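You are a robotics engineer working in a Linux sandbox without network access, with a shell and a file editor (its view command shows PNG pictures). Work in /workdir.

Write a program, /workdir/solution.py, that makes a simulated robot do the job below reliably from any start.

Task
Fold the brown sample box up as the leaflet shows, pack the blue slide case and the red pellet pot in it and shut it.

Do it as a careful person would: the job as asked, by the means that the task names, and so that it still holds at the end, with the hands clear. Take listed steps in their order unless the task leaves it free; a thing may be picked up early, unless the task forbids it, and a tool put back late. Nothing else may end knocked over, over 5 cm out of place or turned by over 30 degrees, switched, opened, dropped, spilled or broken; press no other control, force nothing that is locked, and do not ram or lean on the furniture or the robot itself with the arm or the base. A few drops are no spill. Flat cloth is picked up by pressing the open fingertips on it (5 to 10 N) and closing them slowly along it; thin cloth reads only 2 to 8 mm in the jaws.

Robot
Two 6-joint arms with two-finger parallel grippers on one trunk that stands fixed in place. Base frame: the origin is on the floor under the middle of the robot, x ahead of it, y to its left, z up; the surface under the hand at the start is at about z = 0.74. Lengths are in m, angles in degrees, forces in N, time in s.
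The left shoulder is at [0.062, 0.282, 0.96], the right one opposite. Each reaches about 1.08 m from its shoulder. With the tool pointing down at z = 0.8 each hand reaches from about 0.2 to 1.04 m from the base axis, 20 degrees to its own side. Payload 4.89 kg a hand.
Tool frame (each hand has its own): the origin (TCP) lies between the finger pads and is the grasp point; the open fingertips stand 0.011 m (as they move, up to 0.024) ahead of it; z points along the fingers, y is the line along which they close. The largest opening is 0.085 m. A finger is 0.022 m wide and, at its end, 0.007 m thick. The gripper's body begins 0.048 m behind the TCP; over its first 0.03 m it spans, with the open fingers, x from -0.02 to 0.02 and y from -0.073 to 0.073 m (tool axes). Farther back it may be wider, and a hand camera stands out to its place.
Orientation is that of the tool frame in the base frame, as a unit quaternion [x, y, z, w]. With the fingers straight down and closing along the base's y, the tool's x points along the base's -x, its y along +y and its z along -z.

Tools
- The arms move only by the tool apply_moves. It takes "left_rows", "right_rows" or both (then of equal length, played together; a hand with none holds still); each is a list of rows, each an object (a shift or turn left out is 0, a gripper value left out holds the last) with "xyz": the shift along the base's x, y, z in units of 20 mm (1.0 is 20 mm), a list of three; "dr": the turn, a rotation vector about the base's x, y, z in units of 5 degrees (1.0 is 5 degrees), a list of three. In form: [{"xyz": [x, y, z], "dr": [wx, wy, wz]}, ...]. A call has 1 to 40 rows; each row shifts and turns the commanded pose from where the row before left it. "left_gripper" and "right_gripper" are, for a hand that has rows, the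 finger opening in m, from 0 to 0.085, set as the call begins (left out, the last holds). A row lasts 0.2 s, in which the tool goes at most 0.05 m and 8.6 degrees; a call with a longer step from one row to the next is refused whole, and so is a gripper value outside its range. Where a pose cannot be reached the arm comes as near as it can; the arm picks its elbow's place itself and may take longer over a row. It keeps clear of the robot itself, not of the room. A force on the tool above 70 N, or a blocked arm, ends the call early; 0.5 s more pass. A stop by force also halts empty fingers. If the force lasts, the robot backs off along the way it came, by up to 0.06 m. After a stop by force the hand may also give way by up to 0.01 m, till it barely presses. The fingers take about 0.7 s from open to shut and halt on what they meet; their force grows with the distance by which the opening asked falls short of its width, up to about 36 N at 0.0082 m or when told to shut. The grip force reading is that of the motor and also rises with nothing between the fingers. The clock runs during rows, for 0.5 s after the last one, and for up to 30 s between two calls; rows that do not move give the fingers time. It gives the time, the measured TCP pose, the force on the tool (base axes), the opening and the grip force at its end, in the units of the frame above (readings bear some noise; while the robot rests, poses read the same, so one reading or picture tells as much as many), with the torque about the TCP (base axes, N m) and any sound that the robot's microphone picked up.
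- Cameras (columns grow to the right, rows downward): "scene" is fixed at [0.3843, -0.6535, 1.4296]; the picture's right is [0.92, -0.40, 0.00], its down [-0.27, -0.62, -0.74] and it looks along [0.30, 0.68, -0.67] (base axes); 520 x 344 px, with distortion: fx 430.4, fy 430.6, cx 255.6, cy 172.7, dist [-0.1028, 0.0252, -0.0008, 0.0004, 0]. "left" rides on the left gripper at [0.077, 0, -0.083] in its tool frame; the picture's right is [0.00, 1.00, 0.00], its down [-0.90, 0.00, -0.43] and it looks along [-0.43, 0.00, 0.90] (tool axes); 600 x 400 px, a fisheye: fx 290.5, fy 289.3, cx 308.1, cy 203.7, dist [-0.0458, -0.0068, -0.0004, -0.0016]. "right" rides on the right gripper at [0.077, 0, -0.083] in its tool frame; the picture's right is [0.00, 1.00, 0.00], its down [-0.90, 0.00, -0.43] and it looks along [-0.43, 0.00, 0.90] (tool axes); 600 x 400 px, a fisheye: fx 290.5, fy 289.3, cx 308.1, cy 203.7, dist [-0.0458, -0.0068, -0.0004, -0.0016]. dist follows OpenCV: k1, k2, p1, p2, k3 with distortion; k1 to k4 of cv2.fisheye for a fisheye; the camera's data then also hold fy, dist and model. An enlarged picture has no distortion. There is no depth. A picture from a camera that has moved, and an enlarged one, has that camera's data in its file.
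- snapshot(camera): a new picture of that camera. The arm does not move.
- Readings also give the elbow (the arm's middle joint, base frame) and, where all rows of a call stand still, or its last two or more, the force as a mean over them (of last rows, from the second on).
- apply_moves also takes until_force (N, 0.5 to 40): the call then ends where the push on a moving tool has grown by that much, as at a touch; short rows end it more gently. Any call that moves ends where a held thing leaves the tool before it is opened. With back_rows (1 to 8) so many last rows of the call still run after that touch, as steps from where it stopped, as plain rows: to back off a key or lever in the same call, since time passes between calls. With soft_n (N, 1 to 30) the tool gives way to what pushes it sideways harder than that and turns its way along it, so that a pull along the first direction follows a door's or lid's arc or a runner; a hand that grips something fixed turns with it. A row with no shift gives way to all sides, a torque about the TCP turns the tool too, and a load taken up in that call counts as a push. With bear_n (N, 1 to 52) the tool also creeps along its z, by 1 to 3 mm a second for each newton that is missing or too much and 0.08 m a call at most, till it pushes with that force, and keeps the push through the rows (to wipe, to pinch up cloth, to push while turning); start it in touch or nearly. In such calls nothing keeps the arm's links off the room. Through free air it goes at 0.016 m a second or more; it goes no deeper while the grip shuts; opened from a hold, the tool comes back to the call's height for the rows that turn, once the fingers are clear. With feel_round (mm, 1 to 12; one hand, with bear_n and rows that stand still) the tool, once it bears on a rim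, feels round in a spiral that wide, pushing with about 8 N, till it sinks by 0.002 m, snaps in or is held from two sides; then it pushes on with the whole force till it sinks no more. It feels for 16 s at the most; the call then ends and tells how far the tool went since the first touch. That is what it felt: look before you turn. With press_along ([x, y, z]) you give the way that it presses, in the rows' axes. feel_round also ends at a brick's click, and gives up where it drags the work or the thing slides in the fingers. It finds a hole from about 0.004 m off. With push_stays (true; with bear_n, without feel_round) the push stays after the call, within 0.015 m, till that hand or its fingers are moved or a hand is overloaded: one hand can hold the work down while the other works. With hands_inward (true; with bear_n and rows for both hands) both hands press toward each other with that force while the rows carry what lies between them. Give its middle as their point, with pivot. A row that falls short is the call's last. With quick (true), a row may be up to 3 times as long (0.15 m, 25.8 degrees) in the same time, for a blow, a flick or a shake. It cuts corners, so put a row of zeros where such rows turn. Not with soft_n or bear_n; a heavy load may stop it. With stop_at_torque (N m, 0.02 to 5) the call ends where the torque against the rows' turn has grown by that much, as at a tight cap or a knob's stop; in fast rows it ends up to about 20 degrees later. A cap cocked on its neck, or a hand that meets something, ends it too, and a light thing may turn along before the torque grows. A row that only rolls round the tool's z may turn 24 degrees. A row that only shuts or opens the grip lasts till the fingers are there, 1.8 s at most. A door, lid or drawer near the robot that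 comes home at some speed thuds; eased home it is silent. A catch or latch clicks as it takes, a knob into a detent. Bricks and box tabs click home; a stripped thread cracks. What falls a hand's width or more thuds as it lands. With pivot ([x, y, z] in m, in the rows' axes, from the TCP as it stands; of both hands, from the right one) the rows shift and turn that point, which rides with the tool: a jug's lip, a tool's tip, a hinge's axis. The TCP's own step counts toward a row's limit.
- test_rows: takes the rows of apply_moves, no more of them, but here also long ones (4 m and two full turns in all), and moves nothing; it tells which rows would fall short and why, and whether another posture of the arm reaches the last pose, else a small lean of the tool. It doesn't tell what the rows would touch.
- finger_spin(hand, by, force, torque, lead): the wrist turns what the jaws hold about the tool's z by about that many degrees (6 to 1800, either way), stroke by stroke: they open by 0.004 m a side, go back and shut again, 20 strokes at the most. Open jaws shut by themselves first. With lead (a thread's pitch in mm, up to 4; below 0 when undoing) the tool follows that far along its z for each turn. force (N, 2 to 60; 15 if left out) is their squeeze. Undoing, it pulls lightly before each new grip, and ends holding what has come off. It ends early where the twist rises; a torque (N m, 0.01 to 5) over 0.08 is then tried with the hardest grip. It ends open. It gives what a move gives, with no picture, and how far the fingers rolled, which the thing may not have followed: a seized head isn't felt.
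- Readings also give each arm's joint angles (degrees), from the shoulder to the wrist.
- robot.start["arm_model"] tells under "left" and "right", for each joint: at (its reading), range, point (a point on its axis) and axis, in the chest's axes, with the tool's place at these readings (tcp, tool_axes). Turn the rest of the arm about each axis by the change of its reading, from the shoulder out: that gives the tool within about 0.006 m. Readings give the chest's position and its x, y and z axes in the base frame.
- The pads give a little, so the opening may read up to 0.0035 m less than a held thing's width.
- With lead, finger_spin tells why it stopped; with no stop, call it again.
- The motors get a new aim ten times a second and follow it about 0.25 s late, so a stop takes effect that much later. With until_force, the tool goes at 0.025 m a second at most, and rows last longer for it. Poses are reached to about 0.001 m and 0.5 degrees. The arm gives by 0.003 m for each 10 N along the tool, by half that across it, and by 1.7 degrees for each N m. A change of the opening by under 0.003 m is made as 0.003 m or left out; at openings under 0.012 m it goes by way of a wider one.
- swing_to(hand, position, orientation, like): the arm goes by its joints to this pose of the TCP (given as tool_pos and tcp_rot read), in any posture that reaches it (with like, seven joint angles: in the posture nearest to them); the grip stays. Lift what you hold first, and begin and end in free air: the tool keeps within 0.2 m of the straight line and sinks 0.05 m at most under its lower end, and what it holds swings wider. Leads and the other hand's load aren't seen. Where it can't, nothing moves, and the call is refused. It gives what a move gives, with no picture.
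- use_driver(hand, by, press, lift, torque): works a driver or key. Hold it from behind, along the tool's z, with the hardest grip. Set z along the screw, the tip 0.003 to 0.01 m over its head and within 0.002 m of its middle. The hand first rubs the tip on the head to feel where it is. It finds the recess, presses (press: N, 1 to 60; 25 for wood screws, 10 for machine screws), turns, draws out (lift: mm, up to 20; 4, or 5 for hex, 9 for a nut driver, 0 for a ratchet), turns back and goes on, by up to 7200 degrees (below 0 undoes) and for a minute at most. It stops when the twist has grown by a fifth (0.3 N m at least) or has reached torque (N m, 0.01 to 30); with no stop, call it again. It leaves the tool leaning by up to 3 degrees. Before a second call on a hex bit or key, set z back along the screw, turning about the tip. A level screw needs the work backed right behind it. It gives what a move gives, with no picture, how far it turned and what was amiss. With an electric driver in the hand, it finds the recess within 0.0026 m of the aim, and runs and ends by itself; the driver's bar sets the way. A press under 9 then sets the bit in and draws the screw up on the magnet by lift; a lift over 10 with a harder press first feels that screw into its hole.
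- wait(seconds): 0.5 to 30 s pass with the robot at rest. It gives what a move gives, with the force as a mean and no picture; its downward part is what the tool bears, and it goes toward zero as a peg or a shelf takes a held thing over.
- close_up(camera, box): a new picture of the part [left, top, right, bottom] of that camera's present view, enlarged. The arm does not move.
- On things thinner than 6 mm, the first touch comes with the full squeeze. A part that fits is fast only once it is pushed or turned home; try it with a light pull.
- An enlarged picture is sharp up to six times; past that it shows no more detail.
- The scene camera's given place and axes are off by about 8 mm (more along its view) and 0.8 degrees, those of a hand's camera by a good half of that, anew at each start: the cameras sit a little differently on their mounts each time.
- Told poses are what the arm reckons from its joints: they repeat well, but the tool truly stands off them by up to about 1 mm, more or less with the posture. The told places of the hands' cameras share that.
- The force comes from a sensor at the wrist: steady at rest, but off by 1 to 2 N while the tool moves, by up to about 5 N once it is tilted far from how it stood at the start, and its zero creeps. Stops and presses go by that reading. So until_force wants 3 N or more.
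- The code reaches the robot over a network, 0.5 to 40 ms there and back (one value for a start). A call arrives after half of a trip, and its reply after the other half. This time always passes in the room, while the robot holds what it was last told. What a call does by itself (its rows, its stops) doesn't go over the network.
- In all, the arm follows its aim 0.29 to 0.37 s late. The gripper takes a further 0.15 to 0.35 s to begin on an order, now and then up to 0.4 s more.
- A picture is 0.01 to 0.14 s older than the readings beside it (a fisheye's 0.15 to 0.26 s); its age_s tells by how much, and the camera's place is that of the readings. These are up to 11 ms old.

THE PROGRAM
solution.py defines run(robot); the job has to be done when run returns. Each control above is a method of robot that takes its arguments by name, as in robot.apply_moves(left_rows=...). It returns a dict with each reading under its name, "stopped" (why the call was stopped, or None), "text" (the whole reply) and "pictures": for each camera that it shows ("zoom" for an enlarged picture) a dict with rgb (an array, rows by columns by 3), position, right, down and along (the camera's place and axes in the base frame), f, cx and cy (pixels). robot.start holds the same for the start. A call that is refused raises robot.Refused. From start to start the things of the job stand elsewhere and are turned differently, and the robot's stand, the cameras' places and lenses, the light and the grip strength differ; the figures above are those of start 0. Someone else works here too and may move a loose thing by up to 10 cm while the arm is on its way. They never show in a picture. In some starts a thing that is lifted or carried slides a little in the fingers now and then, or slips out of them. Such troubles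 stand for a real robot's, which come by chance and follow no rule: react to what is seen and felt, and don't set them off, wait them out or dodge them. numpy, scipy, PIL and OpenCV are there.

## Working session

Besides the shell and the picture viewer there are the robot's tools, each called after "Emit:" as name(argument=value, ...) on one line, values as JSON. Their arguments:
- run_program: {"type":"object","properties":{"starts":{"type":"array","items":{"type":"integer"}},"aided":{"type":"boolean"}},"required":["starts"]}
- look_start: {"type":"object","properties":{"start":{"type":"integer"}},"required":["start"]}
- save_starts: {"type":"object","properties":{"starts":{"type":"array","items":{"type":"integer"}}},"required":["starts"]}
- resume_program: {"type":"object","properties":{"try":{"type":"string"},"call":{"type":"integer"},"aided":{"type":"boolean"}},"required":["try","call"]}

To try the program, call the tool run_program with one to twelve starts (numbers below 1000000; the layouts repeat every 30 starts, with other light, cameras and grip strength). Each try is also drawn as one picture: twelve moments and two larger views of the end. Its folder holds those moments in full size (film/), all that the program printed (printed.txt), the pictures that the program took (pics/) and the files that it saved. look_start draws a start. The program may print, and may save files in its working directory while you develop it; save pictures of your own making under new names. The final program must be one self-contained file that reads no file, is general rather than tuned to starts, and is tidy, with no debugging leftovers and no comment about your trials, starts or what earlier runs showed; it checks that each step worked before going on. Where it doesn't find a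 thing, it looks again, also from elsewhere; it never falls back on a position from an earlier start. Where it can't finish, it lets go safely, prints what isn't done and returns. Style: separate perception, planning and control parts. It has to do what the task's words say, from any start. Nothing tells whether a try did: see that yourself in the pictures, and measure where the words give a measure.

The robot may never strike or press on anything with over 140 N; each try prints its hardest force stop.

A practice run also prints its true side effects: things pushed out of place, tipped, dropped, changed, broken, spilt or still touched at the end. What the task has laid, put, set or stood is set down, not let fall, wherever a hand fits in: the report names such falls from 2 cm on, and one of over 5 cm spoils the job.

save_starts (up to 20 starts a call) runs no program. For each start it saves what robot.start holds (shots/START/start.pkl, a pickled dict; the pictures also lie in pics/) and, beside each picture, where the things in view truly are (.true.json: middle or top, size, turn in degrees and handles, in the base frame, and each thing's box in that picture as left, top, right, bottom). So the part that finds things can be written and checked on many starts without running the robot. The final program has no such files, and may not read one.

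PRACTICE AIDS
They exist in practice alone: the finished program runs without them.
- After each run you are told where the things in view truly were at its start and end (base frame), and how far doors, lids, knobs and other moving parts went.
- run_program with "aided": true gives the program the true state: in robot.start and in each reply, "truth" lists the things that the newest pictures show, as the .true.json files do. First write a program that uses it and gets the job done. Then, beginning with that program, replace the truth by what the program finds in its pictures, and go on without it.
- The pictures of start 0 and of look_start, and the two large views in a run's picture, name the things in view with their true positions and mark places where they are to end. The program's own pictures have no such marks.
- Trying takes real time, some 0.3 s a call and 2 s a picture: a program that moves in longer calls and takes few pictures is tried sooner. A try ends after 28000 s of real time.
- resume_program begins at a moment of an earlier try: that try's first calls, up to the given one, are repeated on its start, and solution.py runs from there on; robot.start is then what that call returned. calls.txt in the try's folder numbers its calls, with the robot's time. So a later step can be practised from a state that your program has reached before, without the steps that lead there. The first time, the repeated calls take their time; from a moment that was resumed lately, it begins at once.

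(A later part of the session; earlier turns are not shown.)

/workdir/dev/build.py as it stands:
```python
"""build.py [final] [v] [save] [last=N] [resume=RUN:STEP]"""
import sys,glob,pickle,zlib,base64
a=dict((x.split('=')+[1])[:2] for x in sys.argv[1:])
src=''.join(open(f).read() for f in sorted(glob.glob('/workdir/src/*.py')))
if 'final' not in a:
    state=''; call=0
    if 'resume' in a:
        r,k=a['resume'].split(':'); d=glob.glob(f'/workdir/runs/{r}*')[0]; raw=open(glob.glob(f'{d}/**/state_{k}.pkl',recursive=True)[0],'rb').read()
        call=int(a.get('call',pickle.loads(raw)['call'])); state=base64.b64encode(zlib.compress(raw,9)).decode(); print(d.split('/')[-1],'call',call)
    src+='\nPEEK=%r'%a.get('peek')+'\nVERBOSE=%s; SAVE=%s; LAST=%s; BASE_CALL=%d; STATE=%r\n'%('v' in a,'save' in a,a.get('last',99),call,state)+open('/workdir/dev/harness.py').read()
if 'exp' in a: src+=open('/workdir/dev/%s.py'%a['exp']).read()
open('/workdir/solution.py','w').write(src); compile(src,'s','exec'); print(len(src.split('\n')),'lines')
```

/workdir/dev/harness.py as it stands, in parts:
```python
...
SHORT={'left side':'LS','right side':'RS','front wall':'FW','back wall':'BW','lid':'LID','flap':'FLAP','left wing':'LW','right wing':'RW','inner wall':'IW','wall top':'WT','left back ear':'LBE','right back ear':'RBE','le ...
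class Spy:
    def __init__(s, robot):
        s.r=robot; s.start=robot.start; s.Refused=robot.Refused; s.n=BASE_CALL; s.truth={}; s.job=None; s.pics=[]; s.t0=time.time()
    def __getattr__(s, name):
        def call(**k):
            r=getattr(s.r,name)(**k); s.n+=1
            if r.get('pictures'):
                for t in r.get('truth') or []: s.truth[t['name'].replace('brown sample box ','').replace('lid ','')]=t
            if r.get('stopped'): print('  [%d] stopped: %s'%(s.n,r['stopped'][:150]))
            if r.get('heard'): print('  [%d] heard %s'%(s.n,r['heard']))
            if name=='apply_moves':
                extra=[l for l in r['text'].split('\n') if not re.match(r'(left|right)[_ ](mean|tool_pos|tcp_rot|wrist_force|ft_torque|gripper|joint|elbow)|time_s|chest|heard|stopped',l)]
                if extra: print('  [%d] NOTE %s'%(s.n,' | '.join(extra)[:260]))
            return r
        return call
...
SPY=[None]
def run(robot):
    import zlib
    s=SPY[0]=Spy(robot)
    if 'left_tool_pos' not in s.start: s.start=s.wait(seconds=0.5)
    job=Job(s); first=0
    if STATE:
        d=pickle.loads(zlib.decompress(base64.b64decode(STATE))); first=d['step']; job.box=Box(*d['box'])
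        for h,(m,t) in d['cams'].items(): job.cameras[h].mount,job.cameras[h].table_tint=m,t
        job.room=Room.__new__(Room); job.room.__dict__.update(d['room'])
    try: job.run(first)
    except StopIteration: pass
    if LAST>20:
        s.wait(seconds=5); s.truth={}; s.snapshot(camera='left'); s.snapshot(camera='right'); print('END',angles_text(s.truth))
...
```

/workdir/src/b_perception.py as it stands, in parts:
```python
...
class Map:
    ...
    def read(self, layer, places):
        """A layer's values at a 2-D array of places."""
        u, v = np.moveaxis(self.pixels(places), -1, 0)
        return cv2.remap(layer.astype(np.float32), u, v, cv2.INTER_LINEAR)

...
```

Emit:
resume_program(try="035_start1", call=200, aided=true)

```text
start 1: the program ran to its end; ended at 509 s after 66 calls; force stops 0; side effects: none; picture: runs/038_start1/film.png
truly, at the start (base frame, m): brown sample box middle [0.472, 0.139, 0.741], turned -105.0 degrees; blue slide case middle [0.569, -0.28, 0.753], turned -143.0 degrees; brown sample box inside top [0.473, 0.139, 0.743], turned -105.0 degrees; red pellet pot middle [0.528, -0.217, 0.753], turned -157.0 degrees; grey sample tray middle [0.548, -0.247, 0.744], turned -147.0 degrees; brown sample box left back ear middle [0.584, 0.225, 0.741], turned to 0.0 degrees (shut 90.0, open 0.0); brown sample box left side middle [0.501, 0.247, 0.741], turned to 0.0 degrees (shut 90.0, open 0.0); brown sample box left lid wing middle [0.664, 0.193, 0.741], turned to 0.0 degrees (shut 90.0, open 0.0); yellow lens cloth middle [0.63, -0.482, 0.762], its own corners [[0.596, -0.401, 0.741], [0.587, -0.474, 0.758], [0.646, -0.615, 0.741], [0.599, -0.498, 0.768]], 18% lying open; brown sample box back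 wall middle [0.556, 0.116, 0.741], turned to -0.0 degrees (shut 90.0, open 0.0); brown sample box lid middle [0.635, 0.095, 0.741], turned to -0.0 degrees (shut 90.0, open 0.0); brown sample box left front ear middle [0.415, 0.27, 0.741], turned to -0.0 degrees (shut 90.0, open 0.0); brown sample box front wall middle [0.387, 0.162, 0.741], turned to -0.0 degrees (shut 90.0, open 0.0); brown sample box lid flap middle [0.71, 0.075, 0.741], turned to 0.0 degrees (shut 90.0, open 0.0); brown sample box wall top middle [0.364, 0.168, 0.741], turned to -0.0 degrees (shut 90.0, open 0.0); brown sample box right back ear middle [0.526, 0.009, 0.741], turned to 0.0 degrees (shut 90.0, open 0.0)
truly, at the end (base frame, m): brown sample box inside top [0.52, 0.101, 0.743], turned 0.0 degrees; brown sample box wall top middle [0.521, 0.036, 0.783], turned to 78.2 degrees (shut 90.0, open 0.0); brown sample box lid flap middle [0.521, 0.043, 0.765], turned to 90.3 degrees (shut 90.0, open 0.0); brown sample box back wall middle [0.52, 0.166, 0.762], turned to 90.5 degrees (shut 90.0, open 0.0); brown sample box front wall middle [0.521, 0.032, 0.762], turned to 89.4 degrees (shut 90.0, open 0.0); brown sample box inner wall middle [0.521, 0.039, 0.764], turned to 100.6 degrees (shut 90.0, open 0.0); brown sample box lid middle [0.52, 0.104, 0.782], turned to 90.1 degrees (shut 90.0, open 0.0); brown sample box left lid wing middle [0.433, 0.101, 0.767], turned to 87.1 degrees (shut 90.0, open 0.0); brown sample box right side middle [0.612, 0.1, 0.762], turned to 89.0 degrees (shut 90.0, open 0.0); brown sample box left side middle [0.428, 0.099, 0.762], turned to 89.0 degrees (shut 90.0, open 0.0); grey sample tray middle [0.548, -0.247, 0.744], turned -147.0 degrees; sample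 box leaflet middle [0.867, -0.103, 0.873], turned -94.0 degrees
truly, parts that move: brown sample box left back ear turns from 90 (shut) to 0 (open) degrees: 0 at the start, 0 to 90.1 on the way, 89.8 at the end; brown sample box left side turns from 90 (shut) to 0 (open) degrees: 0 at the start, 0 to 89.7 on the way, 89 at the end; brown sample box left lid wing turns from 90 (shut) to 0 (open) degrees: 0 at the start, 0 to 158.4 on the way, 87.1 at the end; brown sample box back wall turns from 90 (shut) to 0 (open) degrees: -0 at the start, -0.1 to 90.6 on the way, 90.5 at the end; brown sample box lid turns from 90 (shut) to 0 (open) degrees: -0 at the start, -0.1 to 90.1 on the way, 90.1 at the end; brown sample box left front ear turns from 90 (shut) to 0 (open) degrees: -0 at the start, -0 to -0 on the way, -0 at the end; brown sample box front wall turns from 90 (shut) to 0 (open) degrees: -0 at the start, -0 to 89.5 on the way, 89.4 at the end; brown sample box lid flap turns from 90 (shut) to 0 (open) degrees: 0 at the start, 0 to 147.3 on the way, 90.3 at the end
true [ 528. -217.   13.] -157.0 0
    [233] r [ 583.  -218.6  130.4] e[ 0.4 -0.6  0.2] F[0.3 0.4 0.3] w85.3
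  [234] red pellet pot [ 529.9 -218.3   90. ] true [ 528. -217.   13.] -157.0 0
    [235] r [ 529.2 -218.2   46.8] e[-0.6  0.2 -0.3] F[ 0.2 -0.1  0.8] w73.2
    [236] r [ 530.3 -217.7   14.8] e[0.5 0.6 0.2] F[ 0.5 -0.4  1.1] w73.2
    [237] r [ 530.3 -217.7    9.1] e[0.5 0.6 0.3] F[ 0.3 -0.2  0.7] w48.9
    [238] r [492.  102.7  21.4] e[0.9 0.8 0.1] F[ 0.5 -0.3  0.2] w48.9
  [239] stopped: stopped in row 9 (right hand): the force on the tool changed by as much as was asked; the commanded pose now lies on the row's line, as far along as t
    [239] r [491.7 101.7   7.9] e[0. 0. 0.] F[ 0.5 -0.2  1. ] w48.9
    [240] r [491.7 101.7  10.9] e[0. 0. 0.] F[ 0.1 -0.3  0.4] w63.1
    [241] r [490.6 101.6 100.9] e[-0.6  0.1  0. ] F[0.4 0.2 0.3] w63.1
[244] look [521.  102.2   0.2] err [0.8 3.  0.2] tilt 0 |  | true LS 88 RS 88 FW 89 BW 34 FLAP 75 LW 82 RW 83 IW 101 WT 78 LBE 82 RBE 82
    [245] r [571.1 102.3 129.9] e[ 0.1  0.1 -0.3] F[0.5 0.  0.4] w85.3
  [246] red pellet pot [490.5 101.9  90. ] true [489. 103.  12.] -156.0 0
== 10 shut the lid (call 246, 107 s real)
[249] look [521.1  99.2   0.2] err [0.9 0.  0.2] tilt 0 | BW 34 | true LS 88 RS 88 FW 89 BW 34 FLAP 75 LW 82 RW 83 IW 101 WT 78 LBE 82 RBE 82
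    [250] l [ -0.6 241.3  80.2] e[-0.5 -0.4  0.2] F[ 2.   1.6 -0.9] w0.0 r [  0.1 -65.6  53.8] e[ 0.1  0.4 -0.3] F[ 1.5  1.1 -0.5] w0.0
    [251] r [  0.8 -65.9  44.3] e[0.8 0.1 0.3] F[1.3 0.4 0.7] w0.0
    [252] l [  0.2  30.8 137.6] e[0.1 0.1 1.3] F[ 0.7  2.3 -0.7] w0.0
    [253] l [  0.2 -16.8  88.9] e[0.2 0.4 0.9] F[1.2 2.1 0.7] w0.0
    [254] r [  0.5 -88.3  57.8] e[ 0.6 -0.   0.4] F[ 2.   2.  -0.5] w0.0
    [255] l [ -0.3 -22.6  76.5] e[-0.3  0.3  1.2] F[0.4 0.7 1. ] w0.0
    [256] r [  0.7 -57.6  55.7] e[ 0.8 -1.3  0.3] F[ 2.1 -1.  -0.7] w0.0
    [257] l [ -0.  -25.6  65.4] e[-0.1  0.7  1.9] F[0.4 4.6 3.7] w0.0
    [258] r [   0.7 -113.9   74.2] e[ 0.7 -0.6 -0.2] F[ 2.3  1.2 -0.5] w0.0
    [259] l [ -0.1 -28.6  44.7] e[-0.2  0.   1.2] F[0.9 0.6 2.1] w0.0
    [260] l [ -0.6  -8.3 100.7] e[-0.6 -0.2  0.8] F[ 0.5  0.3 -0.7] w0.0 r [   0.9 -165.5  104.7] e[ 0.9 -0.3  0.3] F[ 2.1  1.7 -0.4] w0.0
[263] look [520.6  99.    0.6] err [ 0.2 -0.4  0.2] tilt 0 | BW 90 LID 87 | true LS 89 RS 89 FW 89 BW 90 LID 90 FLAP 90 LW 87 RW 87 IW 101 WT 78 LBE 90 RBE 90
The box is folded, packed and shut.
END LS 89 RS 89 FW 89 BW 90 LID 90 FLAP 90 LW 87 IW 101 WT 78 LBE 90
```

View /workdir/runs/038_start1/film.png

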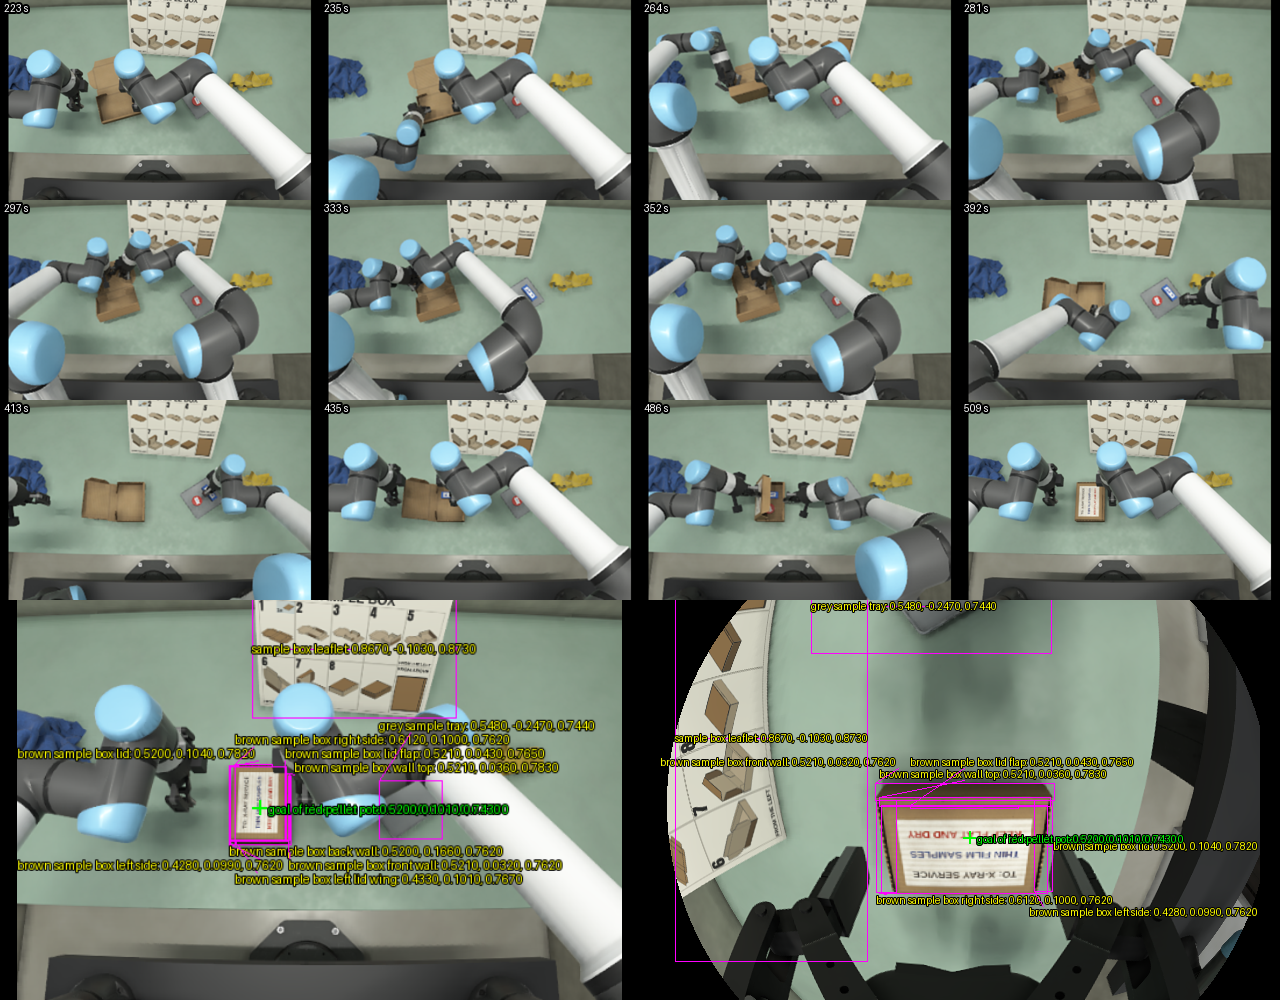

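```bash
cd /workdir; cut -c1-220 runs/038_start1/printed.txt | head -60; ls start0/pics
```

```text
== 7 turn the box for packing (call 200, 0 s real)
    [201] l [-90.8  40.8 116. ] e[ 0.6 -0.3 -0.6] F[-0.3 -0.4 -0.6] w44.8
    [202] l [-92.4  34.3  46.7] e[-0.9 -0.1 -0.2] F[-1.1 -0.2  0. ] w44.8
    [203] l [-90.4  34.3  44.7] e[1.1 0.2 0.1] F[-0.7  0.1 -0.5] w18.1
    [204] l [-90.2  34.4  44.9] e[1.2 0.2 0.2] F[-0.4  0.  -0.2] w2.8
    [205] l [-90.6  15.2  18. ] e[0.8 0.3 0.2] F[0.3 0.3 1.5] w2.8
    [206] l [428.7 113.9  20.9] e[ 0.1 -1.1  0.1] F[-2.1 -0.3 -0.3] w2.8
    [207] l [-91.2  13.8  18. ] e[ 0.2 -1.2  0.2] F[-1.6 -0.3  0.2] w2.8
    [208] l [-91.2  13.1  19.1] e[ 0.2 -1.2  0.2] F[-1.4 -0.3 -0.5] w37.9
    [209] l [-91.2 -31.4  97.6] e[ 0.3 -0.8  0.6] F[-1.4 -1.1 -1. ] w37.9
[212] look [521.3 102.2   0.2] err [1.1 3.  0.2] tilt 0 |  | true LS 90 RS 88 FW 89 BW 34 FLAP 75 LW 82 RW 83 IW 101 WT 78 LBE 84 RBE 82
== 8 pack the blue slide case (call 212, 32 s real)
  [215] blue slide case [ 573.8 -280.3   36.9] true [ 569. -280.   13.] -143.0 0
    [216] r [ 623.1 -280.8  130.3] e[-0.7 -0.5  0.1] F[0.1 0.1 0.9] w85.3
  [217] blue slide case [ 570.4 -281.    37.4] true [ 569. -280.   13.] -143.0 0
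    [218] r [ 570.1 -280.6   41.8] e[-0.2  0.3 -1. ] F[ 0.5 -0.1  0.6] w56.4
    [219] r [ 570.4 -280.7   10.5] e[0.  0.4 0.2] F[0.1 0.  0.3] w56.4
    [220] r [ 570.3 -280.7    6.8] e[0.  0.4 0.1] F[0.3 0.  0.4] w32.1
    [221] r [555.9 103.7  19.6] e[-0.4  1.3  0.4] F[-0.2  0.   0. ] w32.1
  [222] stopped: stopped in row 9 (right hand): the force on the tool changed by as much as was asked; the commanded pose now lies on the row's line, as far along as t
    [222] r [556.1 103.    5.7] e[0. 0. 0.] F[ 0.2 -0.1  0.9] w32.1
    [223] r [556.1 103.    7.4] e[0. 0. 0.] F[0.5 0.2 0.5] w46.1
    [224] r [556.1 102.8  97.2] e[-0.5  0.  -0.2] F[0.4 0.  0.1] w46.1
[227] look [521.2 102.1   0.3] err [1.  2.8 0.3] tilt 0 |  | true LS 89 RS 88 FW 89 BW 34 FLAP 75 LW 82 RW 83 IW 101 WT 78 LBE 83 RBE 82
    [228] r [571.5 101.7 128.8] e[ 0.4 -0.4 -1.4] F[ 0.1 -0.1  0.6] w85.3
  [229] blue slide case [559.  104.2  90. ] true [556. 105.  12.] 90.0 0
== 9 pack the red pellet pot (call 229, 70 s real)
  [232] red pellet pot [ 532.6 -218.   180. ] true [ 528. -217.   13.] -157.0 0
    [233] r [ 583.  -218.6  130.4] e[ 0.4 -0.6  0.2] F[0.3 0.4 0.3] w85.3
  [234] red pellet pot [ 529.9 -218.3   90. ] true [ 528. -217.   13.] -157.0 0
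    [235] r [ 529.2 -218.2   46.8] e[-0.6  0.2 -0.3] F[ 0.2 -0.1  0.8] w73.2
    [236] r [ 530.3 -217.7   14.8] e[0.5 0.6 0.2] F[ 0.5 -0.4  1.1] w73.2
    [237] r [ 530.3 -217.7    9.1] e[0.5 0.6 0.3] F[ 0.3 -0.2  0.7] w48.9
    [238] r [492.  102.7  21.4] e[0.9 0.8 0.1] F[ 0.5 -0.3  0.2] w48.9
  [239] stopped: stopped in row 9 (right hand): the force on the tool changed by as much as was asked; the commanded pose now lies on the row's line, as far along as t
    [239] r [491.7 101.7   7.9] e[0. 0. 0.] F[ 0.5 -0.2  1. ] w48.9
    [240] r [491.7 101.7  10.9] e[0. 0. 0.] F[ 0.1 -0.3  0.4] w63.1
    [241] r [490.6 101.6 100.9] e[-0.6  0.1  0. ] F[0.4 0.2 0.3] w63.1
[244] look [521.  102.2   0.2] err [0.8 3.  0.2] tilt 0 |  | true LS 88 RS 88 FW 89 BW 34 FLAP 75 LW 82 RW 83 IW 101 WT 78 LBE 82 RBE 82
    [245] r [571.1 102.3 129.9] e[ 0.1  0.1 -0.3] F[0.5 0.  0.4] w85.3
  [246] red pellet pot [490.5 101.9  90. ] true [489. 103.  12.] -156.0 0
== 10 shut the lid (call 246, 107 s real)
[249] look [521.1  99.2   0.2] err [0.9 0.  0.2] tilt 0 | BW 34 | true LS 88 RS 88 FW 89 BW 34 FLAP 75 LW 82 RW 83 IW 101 WT 78 LBE 82 RBE 82
    [250] l [ -0.6 241.3  80.2] e[-0.5 -0.4  0.2] F[ 2.   1.6 -0.9] w0.0 r [  0.1 -65.6  53.8] e[ 0.1  0.4 -0.3] F[ 1.5  1.1 -0.5] w0.0
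    [251] r [  0.8 -65.9  44.3] e[0.8 0.1 0.3] F[1.3 0.4 0.7] w0.0
    [252] l [  0.2  30.8 137.6] e[0.1 0.1 1.3] F[ 0.7  2.3 -0.7] w0.0
    [253] l [  0.2 -16.8  88.9] e[0.2 0.4 0.9] F[1.2 2.1 0.7] w0.0
    [254] r [  0.5 -88.3  57.8] e[ 0.6 -0.   0.4] F[ 2.   2.  -0.5] w0.0
    [255] l [ -0.3 -22.6  76.5] e[-0.3  0.3  1.2] F[0.4 0.7 1. ] w0.0
    [256] r [  0.7 -57.6  55.7] e[ 0.8 -1.3  0.3] F[ 2.1 -1.  -0.7] w0.0
    [257] l [ -0.  -25.6  65.4] e[-0.1  0.7  1.9] F[0.4 4.6 3.7] w0.0
    [258] r [   0.7 -113.9   74.2] e[ 0.7 -0.6 -0.2] F[ 2.3  1.2 -0.5] w0.0
    [259] l [ -0.1 -28.6  44.7] e[-0.2  0.   1.2] F[0.9 0.6 2.1] w0.0
    [260] l [ -0.6  -8.3 100.7] e[-0.6 -0.2  0.8] F[ 0.5  0.3 -0.7] w0.0 r [   0.9 -165.5  104.7] e[ 0.9 -0.3  0.3] F[ 2.1  1.7 -0.4] w0.0
[263] look [520.6  99.    0.6] err [ 0.2 -0.4  0.2] tilt 0 | BW 90 LID 87 | true LS 89 RS 89 FW 89 BW 90 LID 90 FLAP 90 LW 87 RW 87 IW 101 WT 78 LBE 90 RBE 90
The box is folded, packed and shut.
END LS 89 RS 89 FW 89 BW 90 LID 90 FLAP 90 LW 87 IW 101 WT 78 LBE 90
000_left.json
000_left.png
000_right.json
000_right.png
000_scene.json
000_scene.png
```

```bash
cd /workdir; python3 - <<'E'
p='dev/harness.py'; s=open(p).read()
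s=s.replace("class Spy:","""_print=print; LOG=[]; BRIEF=[]
def print(*a,**k):
    t=' '.join(str(x) for x in a); LOG.append(t)
    if t.startswith(('Gave','Trying','The ','END')): BRIEF.append('[%d] %s'%(SPY[0].n,t[:170]))
def flush():
    open('log.txt','w').write('\\n'.join(LOG)+'\\n'); _print('\\n'.join(BRIEF))
class Spy:""",1)
s=s.replace("def run(robot):\n    import zlib","def run(robot):\n    try: run_(robot)\n    finally: flush()\ndef run_(robot):\n    import zlib")
open(p,'w').write(s)
E
python3 dev/build.py v save
```

```text
1433 lines
```

Emit:
run_program(starts=[0,2,3,4], aided=true)

```text
start 0: the program ran to its end; ended at 285 s after 153 calls; force stops 0; side effects: none; picture: runs/039_start0/film.png
truly, at the start (base frame, m): brown sample box middle [0.517, 0.131, 0.741], turned -108.0 degrees; blue slide case middle [0.563, -0.196, 0.753], turned 62.0 degrees; brown sample box inside top [0.519, 0.13, 0.743], turned -108.0 degrees; red pellet pot middle [0.627, -0.236, 0.753], turned 48.0 degrees; brown sample box left back ear middle [0.635, 0.21, 0.741], turned to 0.0 degrees (shut 90.0, open 0.0); brown sample box left lid wing middle [0.713, 0.174, 0.741], turned to 0.0 degrees (shut 90.0, open 0.0); brown sample box left side middle [0.552, 0.237, 0.741], turned to 0.0 degrees (shut 90.0, open 0.0); brown sample box lid middle [0.678, 0.078, 0.741], turned to -0.0 degrees (shut 90.0, open 0.0); brown sample box back wall middle [0.6, 0.104, 0.741], turned to -0.0 degrees (shut 90.0, open 0.0); brown sample box left front ear middle [0.468, 0.265, 0.741], turned to -0.0 degrees (shut 90.0, open 0.0); brown sample box lid flap middle [0.752, 0.054, 0.741], turned to 0.0 degrees (shut 90.0, open 0.0); grey sample tray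 middle [0.597, -0.217, 0.744], turned 58.0 degrees; brown sample box front wall middle [0.434, 0.158, 0.741], turned to -0.0 degrees (shut 90.0, open 0.0); brown sample box right lid wing middle [0.649, -0.02, 0.741], turned to 0.0 degrees (shut 90.0, open 0.0); brown sample box wall top middle [0.412, 0.166, 0.741], turned to -0.0 degrees (shut 90.0, open 0.0); brown sample box right back ear middle [0.564, -0.002, 0.741], turned to 0.0 degrees (shut 90.0, open 0.0)
truly, at the end (base frame, m): brown sample box middle [0.505, 0.129, 0.742], turned -70.0 degrees; blue slide case middle [0.563, -0.196, 0.753], turned 62.0 degrees; brown sample box inside top [0.507, 0.129, 0.743], turned -70.0 degrees; red pellet pot middle [0.627, -0.236, 0.753], turned 48.0 degrees; brown sample box right side middle [0.536, 0.042, 0.762], turned to 87.9 degrees (shut 90.0, open 0.0); brown sample box left side middle [0.474, 0.216, 0.762], turned to 87.9 degrees (shut 90.0, open 0.0); brown sample box wall top middle [0.445, 0.107, 0.784], turned to 70.8 degrees (shut 90.0, open 0.0); brown sample box left back ear middle [0.545, 0.217, 0.763], turned to 79.9 degrees (shut 90.0, open 0.0); brown sample box inner wall middle [0.45, 0.109, 0.765], turned to 105.9 degrees (shut 90.0, open 0.0); brown sample box front wall middle [0.442, 0.106, 0.762], turned to 89.4 degrees (shut 90.0, open 0.0); brown sample box right back ear middle [0.592, 0.086, 0.763], turned to 80.7 degrees (shut 90.0, open 0.0); brown sample box back wall middle [0.587, 0.158, 0.742], turned to -0.0 degrees (shut 90.0, open 0.0); brown sample box left lid wing middle [0.632, 0.283, 0.742], turned to 0.0 degrees (shut 90.0, open 0.0); brown sample box lid middle [0.665, 0.186, 0.742], turned to -0.0 degrees (shut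 90.0, open 0.0); brown sample box right lid wing middle [0.702, 0.091, 0.742], turned to 0.0 degrees (shut 90.0, open 0.0); brown sample box lid flap middle [0.738, 0.212, 0.741], turned to 0.0 degrees (shut 90.0, open 0.0)
truly, parts that move: brown sample box left back ear turns from 90 (shut) to 0 (open) degrees: 0 at the start, -0.4 to 157.2 on the way, 79.9 at the end; brown sample box left lid wing turns from 90 (shut) to 0 (open) degrees: 0 at the start, 0 to 0 on the way, 0 at the end; brown sample box left side turns from 90 (shut) to 0 (open) degrees: 0 at the start, 0 to 134.4 on the way, 87.9 at the end; brown sample box lid turns from 90 (shut) to 0 (open) degrees: -0 at the start, -0 to 0.1 on the way, -0 at the end; brown sample box back wall turns from 90 (shut) to 0 (open) degrees: -0 at the start, -0.2 to 5.9 on the way, -0 at the end; brown sample box left front ear turns from 90 (shut) to 0 (open) degrees: -0 at the start, -0.4 to 154.1 on the way, 89.5 at the end; brown sample box lid flap turns from 90 (shut) to 0 (open) degrees: 0 at the start, 0 to 0 on the way, 0 at the end; brown sample box front wall turns from 90 (shut) to 0 (open) degrees: -0 at the start, -0 to 90.7 on the way, 89.4 at the end
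[150] Gave up: the front wall's tabs do not click home. Not done: fold the front wall up and over; fold the back wall up; fold the lid's wings and flap; turn the box for packin
[153] END LS 88 RS 88 FW 89 IW 106 WT 71 LBE 80 RBE 81 LFE 90 RFE 90

start 2: the program ran to its end; ended at 530 s after 265 calls; force stops 0; side effects: none; picture: runs/039_start2/film.png
truly, at the start (base frame, m): brown sample box middle [0.486, 0.233, 0.741], turned -58.0 degrees; blue slide case middle [0.373, -0.03, 0.753], turned 21.0 degrees; brown sample box inside top [0.488, 0.234, 0.743], turned -58.0 degrees; red pellet pot middle [0.394, -0.102, 0.753], turned 7.0 degrees; brown sample box left back ear middle [0.5, 0.374, 0.741], turned to 0.0 degrees (shut 90.0, open 0.0); brown sample box left lid wing middle [0.578, 0.411, 0.741], turned to 0.0 degrees (shut 90.0, open 0.0); brown sample box back wall middle [0.56, 0.28, 0.741], turned to -0.0 degrees (shut 90.0, open 0.0); brown sample box lid middle [0.63, 0.323, 0.741], turned to 0.0 degrees (shut 90.0, open 0.0); brown sample box left side middle [0.427, 0.328, 0.741], turned to 0.0 degrees (shut 90.0, open 0.0); brown sample box lid flap middle [0.696, 0.364, 0.741], turned to 0.0 degrees (shut 90.0, open 0.0); grey sample tray middle [0.384, -0.068, 0.744], turned 17.0 degrees; brown sample box right front ear middle [0.471, 0.091, 0.741], turned to -0.0 degrees (shut 90.0, open 0.0); brown sample box right lid wing middle [0.686, 0.238, 0.741], turned to 0.0 degrees (shut 90.0, open 0.0); brown sample box right back ear middle [0.619, 0.184, 0.741], turned to 0.0 degrees (shut 90.0, open 0.0); brown sample box left front ear middle [0.352, 0.281, 0.741], turned to -0.0 degrees (shut 90.0, open 0.0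); brown sample box right side middle [0.546, 0.138, 0.741], turned to 0.0 degrees (shut 90.0, open 0.0)
truly, at the end (base frame, m): brown sample box inside top [0.52, 0.14, 0.743], turned 0.0 degrees; brown sample box wall top middle [0.52, 0.075, 0.783], turned to 79.6 degrees (shut 90.0, open 0.0); brown sample box front wall middle [0.52, 0.071, 0.762], turned to 89.4 degrees (shut 90.0, open 0.0); brown sample box inner wall middle [0.52, 0.078, 0.764], turned to 99.3 degrees (shut 90.0, open 0.0); brown sample box back wall middle [0.52, 0.205, 0.762], turned to 90.4 degrees (shut 90.0, open 0.0); brown sample box lid flap middle [0.52, 0.082, 0.764], turned to 89.8 degrees (shut 90.0, open 0.0); brown sample box lid middle [0.52, 0.143, 0.781], turned to 90.5 degrees (shut 90.0, open 0.0); brown sample box left lid wing middle [0.432, 0.14, 0.766], turned to 87.3 degrees (shut 90.0, open 0.0); brown sample box left side middle [0.428, 0.138, 0.762], turned to 89.6 degrees (shut 90.0, open 0.0); brown sample box right side middle [0.612, 0.138, 0.762], turned to 89.0 degrees (shut 90.0, open 0.0); grey sample tray middle [0.384, -0.068, 0.744], turned 17.0 degrees; sample box leaflet middle [0.923, 0.073, 0.873], turned -91.0 degrees
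truly, parts that move: brown sample box left back ear turns from 90 (shut) to 0 (open) degrees: 0 at the start, -1 to 158.6 on the way, 89.8 at the end; brown sample box left lid wing turns from 90 (shut) to 0 (open) degrees: 0 at the start, 0 to 162.2 on the way, 87.3 at the end; brown sample box back wall turns from 90 (shut) to 0 (open) degrees: -0 at the start, -0.3 to 90.6 on the way, 90.4 at the end; brown sample box lid turns from 90 (shut) to 0 (open) degrees: 0 at the start, -0.1 to 90.5 on the way, 90.5 at the end; brown sample box left side turns from 90 (shut) to 0 (open) degrees: 0 at the start, 0 to 134.7 on the way, 89.6 at the end; brown sample box lid flap turns from 90 (shut) to 0 (open) degrees: 0 at the start, 0 to 145.8 on the way, 89.8 at the end; brown sample box right front ear turns from 90 (shut) to 0 (open) degrees: -0 at the start, -0 to 161.1 on the way, 89.5 at the end; brown sample box right lid wing turns from 90 (shut) to 0 (open) degrees: 0 at the start, 0 to 156.9 on the way, 87.2 at the end
[262] The box is folded, packed and shut.
[265] END FW 89 BW 90 LID 90 FLAP 90 LW 87 RW 87 IW 99 WT 80 LBE 90 RBE 90 LFE 90 RFE 90

start 3: the program ran to its end; ended at 536 s after 262 calls; force stops 0; side effects: none; picture: runs/039_start3/film.png
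truly, at the start (base frame, m): brown sample box middle [0.517, 0.191, 0.741], turned -31.0 degrees; blue slide case middle [0.423, -0.081, 0.753], turned 73.0 degrees; brown sample box inside top [0.517, 0.192, 0.743], turned -31.0 degrees; red pellet pot middle [0.493, -0.109, 0.753], turned 59.0 degrees; brown sample box lid flap middle [0.643, 0.403, 0.741], turned to 0.0 degrees (shut 90.0, open 0.0); brown sample box left lid wing middle [0.517, 0.391, 0.741], turned to 0.0 degrees (shut 90.0, open 0.0); brown sample box lid middle [0.603, 0.336, 0.741], turned to 0.0 degrees (shut 90.0, open 0.0); grey sample tray middle [0.461, -0.096, 0.744], turned 69.0 degrees; brown sample box left back ear middle [0.465, 0.322, 0.741], turned to 0.0 degrees (shut 90.0, open 0.0); brown sample box back wall middle [0.561, 0.266, 0.741], turned to -0.0 degrees (shut 90.0, open 0.0); brown sample box right lid wing middle [0.692, 0.286, 0.741], turned to 0.0 degrees (shut 90.0, open 0.0); brown sample box right front ear middle [0.567, 0.057, 0.741], turned to -0.0 degrees (shut 90.0, open 0.0); brown sample box inner wall middle [0.448, 0.075, 0.741], turned to 0.0 degrees (shut 90.0, open 0.0); brown sample box right back ear middle [0.657, 0.208, 0.741], turned to 0.0 degrees (shut 90.0, open 0.0); brown sample box wall top middle [0.46, 0.095, 0.741], turned to -0.0 degrees (shut 90.0, open 0.0); brown sample box left side middle [0.42, 0.248, 0.741], turned to 0.0 degrees (shut 90.0, open 0.0)
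truly, at the end (base frame, m): brown sample box inside top [0.521, 0.111, 0.743], turned 0.0 degrees; brown sample box wall top middle [0.521, 0.046, 0.783], turned to 80.5 degrees (shut 90.0, open 0.0); brown sample box front wall middle [0.521, 0.043, 0.762], turned to 89.3 degrees (shut 90.0, open 0.0); brown sample box back wall middle [0.521, 0.176, 0.762], turned to 90.4 degrees (shut 90.0, open 0.0); brown sample box lid flap middle [0.521, 0.053, 0.765], turned to 90.0 degrees (shut 90.0, open 0.0); brown sample box inner wall middle [0.521, 0.05, 0.763], turned to 98.3 degrees (shut 90.0, open 0.0); brown sample box lid middle [0.521, 0.114, 0.782], turned to 90.3 degrees (shut 90.0, open 0.0); brown sample box left lid wing middle [0.433, 0.112, 0.766], turned to 87.3 degrees (shut 90.0, open 0.0); brown sample box right side middle [0.613, 0.11, 0.762], turned to 89.0 degrees (shut 90.0, open 0.0); brown sample box left side middle [0.429, 0.109, 0.762], turned to 89.5 degrees (shut 90.0, open 0.0); grey sample tray middle [0.461, -0.096, 0.744], turned 69.0 degrees; sample box leaflet middle [0.887, 0.064, 0.873], turned -107.0 degrees
truly, parts that move: brown sample box lid flap turns from 90 (shut) to 0 (open) degrees: 0 at the start, 0 to 149.8 on the way, 90 at the end; brown sample box left lid wing turns from 90 (shut) to 0 (open) degrees: 0 at the start, 0 to 163 on the way, 87.3 at the end; brown sample box lid turns from 90 (shut) to 0 (open) degrees: 0 at the start, 0 to 90.3 on the way, 90.3 at the end; brown sample box left back ear turns from 90 (shut) to 0 (open) degrees: 0 at the start, -0.8 to 160.9 on the way, 89.8 at the end; brown sample box back wall turns from 90 (shut) to 0 (open) degrees: -0 at the start, -0.3 to 90.6 on the way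, 90.4 at the end; brown sample box right lid wing turns from 90 (shut) to 0 (open) degrees: 0 at the start, 0 to 160.5 on the way, 87.2 at the end; brown sample box right front ear turns from 90 (shut) to 0 (open) degrees: -0 at the start, -0 to 160.5 on the way, 89.5 at the end; brown sample box inner wall turns from 90 (shut) to 0 (open) degrees: 0 at the start, 0 to 108.8 on the way, 98.3 at the end
[259] The box is folded, packed and shut.
[262] END FW 89 BW 90 LID 90 FLAP 90 LW 87 RW 87 IW 98 WT 80 LBE 90 RBE 90 LFE 90 RFE 90

start 4: the program ran to its end; ended at 315 s after 164 calls; force stops 0; side effects: none; picture: runs/039_start4/film.png
truly, at the start (base frame, m): brown sample box middle [0.567, 0.259, 0.741], turned -95.0 degrees; blue slide case middle [0.517, 0.024, 0.753], turned 33.0 degrees; brown sample box inside top [0.568, 0.259, 0.743], turned -95.0 degrees; red pellet pot middle [0.553, -0.041, 0.753], turned 19.0 degrees; grey sample tray middle [0.536, -0.011, 0.744], turned 29.0 degrees; brown sample box left side middle [0.577, 0.371, 0.741], turned to 0.0 degrees (shut 90.0, open 0.0); brown sample box left front ear middle [0.489, 0.379, 0.741], turned to -0.0 degrees (shut 90.0, open 0.0); brown sample box right back ear middle [0.642, 0.139, 0.741], turned to 0.0 degrees (shut 90.0, open 0.0); brown sample box left back ear middle [0.663, 0.362, 0.741], turned to 0.0 degrees (shut 90.0, open 0.0); brown sample box right side middle [0.556, 0.147, 0.741], turned to 0.0 degrees (shut 90.0, open 0.0); brown sample box right lid wing middle [0.728, 0.141, 0.741], turned to 0.0 degrees (shut 90.0, open 0.0); yellow lens cloth middle [0.73, -0.332, 0.762], its own corners [[0.696, -0.252, 0.741], [0.686, -0.324, 0.758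], [0.746, -0.465, 0.741], [0.699, -0.349, 0.768]], 18% lying open; brown sample box right front ear middle [0.467, 0.156, 0.741], turned to -0.0 degrees (shut 90.0, open 0.0); brown sample box left lid wing middle [0.747, 0.344, 0.741], turned to 0.0 degrees (shut 90.0, open 0.0); brown sample box front wall middle [0.48, 0.267, 0.741], turned to -0.0 degrees (shut 90.0, open 0.0); brown sample box wall top middle [0.456, 0.27, 0.741], turned to -0.0 degrees (shut 90.0, open 0.0)
truly, at the end (base frame, m): brown sample box middle [0.511, 0.261, 0.742], turned -75.0 degrees; blue slide case middle [0.517, 0.024, 0.753], turned 33.0 degrees; brown sample box inside top [0.512, 0.261, 0.743], turned -75.0 degrees; red pellet pot middle [0.553, -0.041, 0.753], turned 19.0 degrees; brown sample box right front ear middle [0.466, 0.17, 0.77], turned to 81.0 degrees (shut 90.0, open 0.0); brown sample box left back ear middle [0.554, 0.354, 0.769], turned to 80.9 degrees (shut 90.0, open 0.0); brown sample box inner wall middle [0.44, 0.242, 0.792], turned to 36.2 degrees (shut 90.0, open 0.0); brown sample box right side middle [0.537, 0.165, 0.76], turned to 66.8 degrees (shut 90.0, open 0.0); brown sample box left side middle [0.484, 0.357, 0.761], turned to 67.1 degrees (shut 90.0, open 0.0); brown sample box right back ear middle [0.596, 0.203, 0.769], turned to 79.8 degrees (shut 90.0, open 0.0); brown sample box wall top middle [0.423, 0.237, 0.777], turned to 55.5 degrees (shut 90.0, open 0.0); brown sample box left front ear middle [0.426, 0.317, 0.77], turned to 81.0 degrees (shut 90.0, open 0.0); brown sample box front wall middle [0.434, 0.24, 0.758], turned to 52.2 degrees (shut 90.0, open 0.0); brown sample box back wall middle [0.595, 0.284, 0.742], turned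 to -0.0 degrees (shut 90.0, open 0.0); brown sample box left lid wing middle [0.649, 0.405, 0.742], turned to 0.0 degrees (shut 90.0, open 0.0); grey sample tray middle [0.536, -0.011, 0.744], turned 29.0 degrees
truly, parts that move: brown sample box left side turns from 90 (shut) to 0 (open) degrees: 0 at the start, 0 to 133.6 on the way, 67.1 at the end; brown sample box left front ear turns from 90 (shut) to 0 (open) degrees: -0 at the start, -0 to 160.2 on the way, 81 at the end; brown sample box right back ear turns from 90 (shut) to 0 (open) degrees: 0 at the start, 0 to 159.9 on the way, 79.8 at the end; brown sample box left back ear turns from 90 (shut) to 0 (open) degrees: 0 at the start, 0 to 160.5 on the way, 80.9 at the end; brown sample box right side turns from 90 (shut) to 0 (open) degrees: 0 at the start, 0 to 133.1 on the way, 66.8 at the end; brown sample box right lid wing turns from 90 (shut) to 0 (open) degrees: 0 at the start, 0 to 0 on the way, 0 at the end; brown sample box right front ear turns from 90 (shut) to 0 (open) degrees: -0 at the start, -0 to 160.1 on the way, 81 at the end; brown sample box left lid wing turns from 90 (shut) to 0 (open) degrees: 0 at the start, 0 to 0 on the way, 0 at the end
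[113] Trying again: the inner wall does not come upright
[127] Trying again: the front wall is not on the finger
[141] Trying again: the front wall is not on the finger
[155] Trying again: the front wall is not on the finger
[161] Gave up: the front wall does not stay up. Not done: fold the front wall up and over; fold the back wall up; fold the lid's wings and flap; turn the box for packing; pack 
[164] END LS 67 RS 67 FW 52 IW 36 WT 56 LBE 81 RBE 80 LFE 81 RFE 81
```

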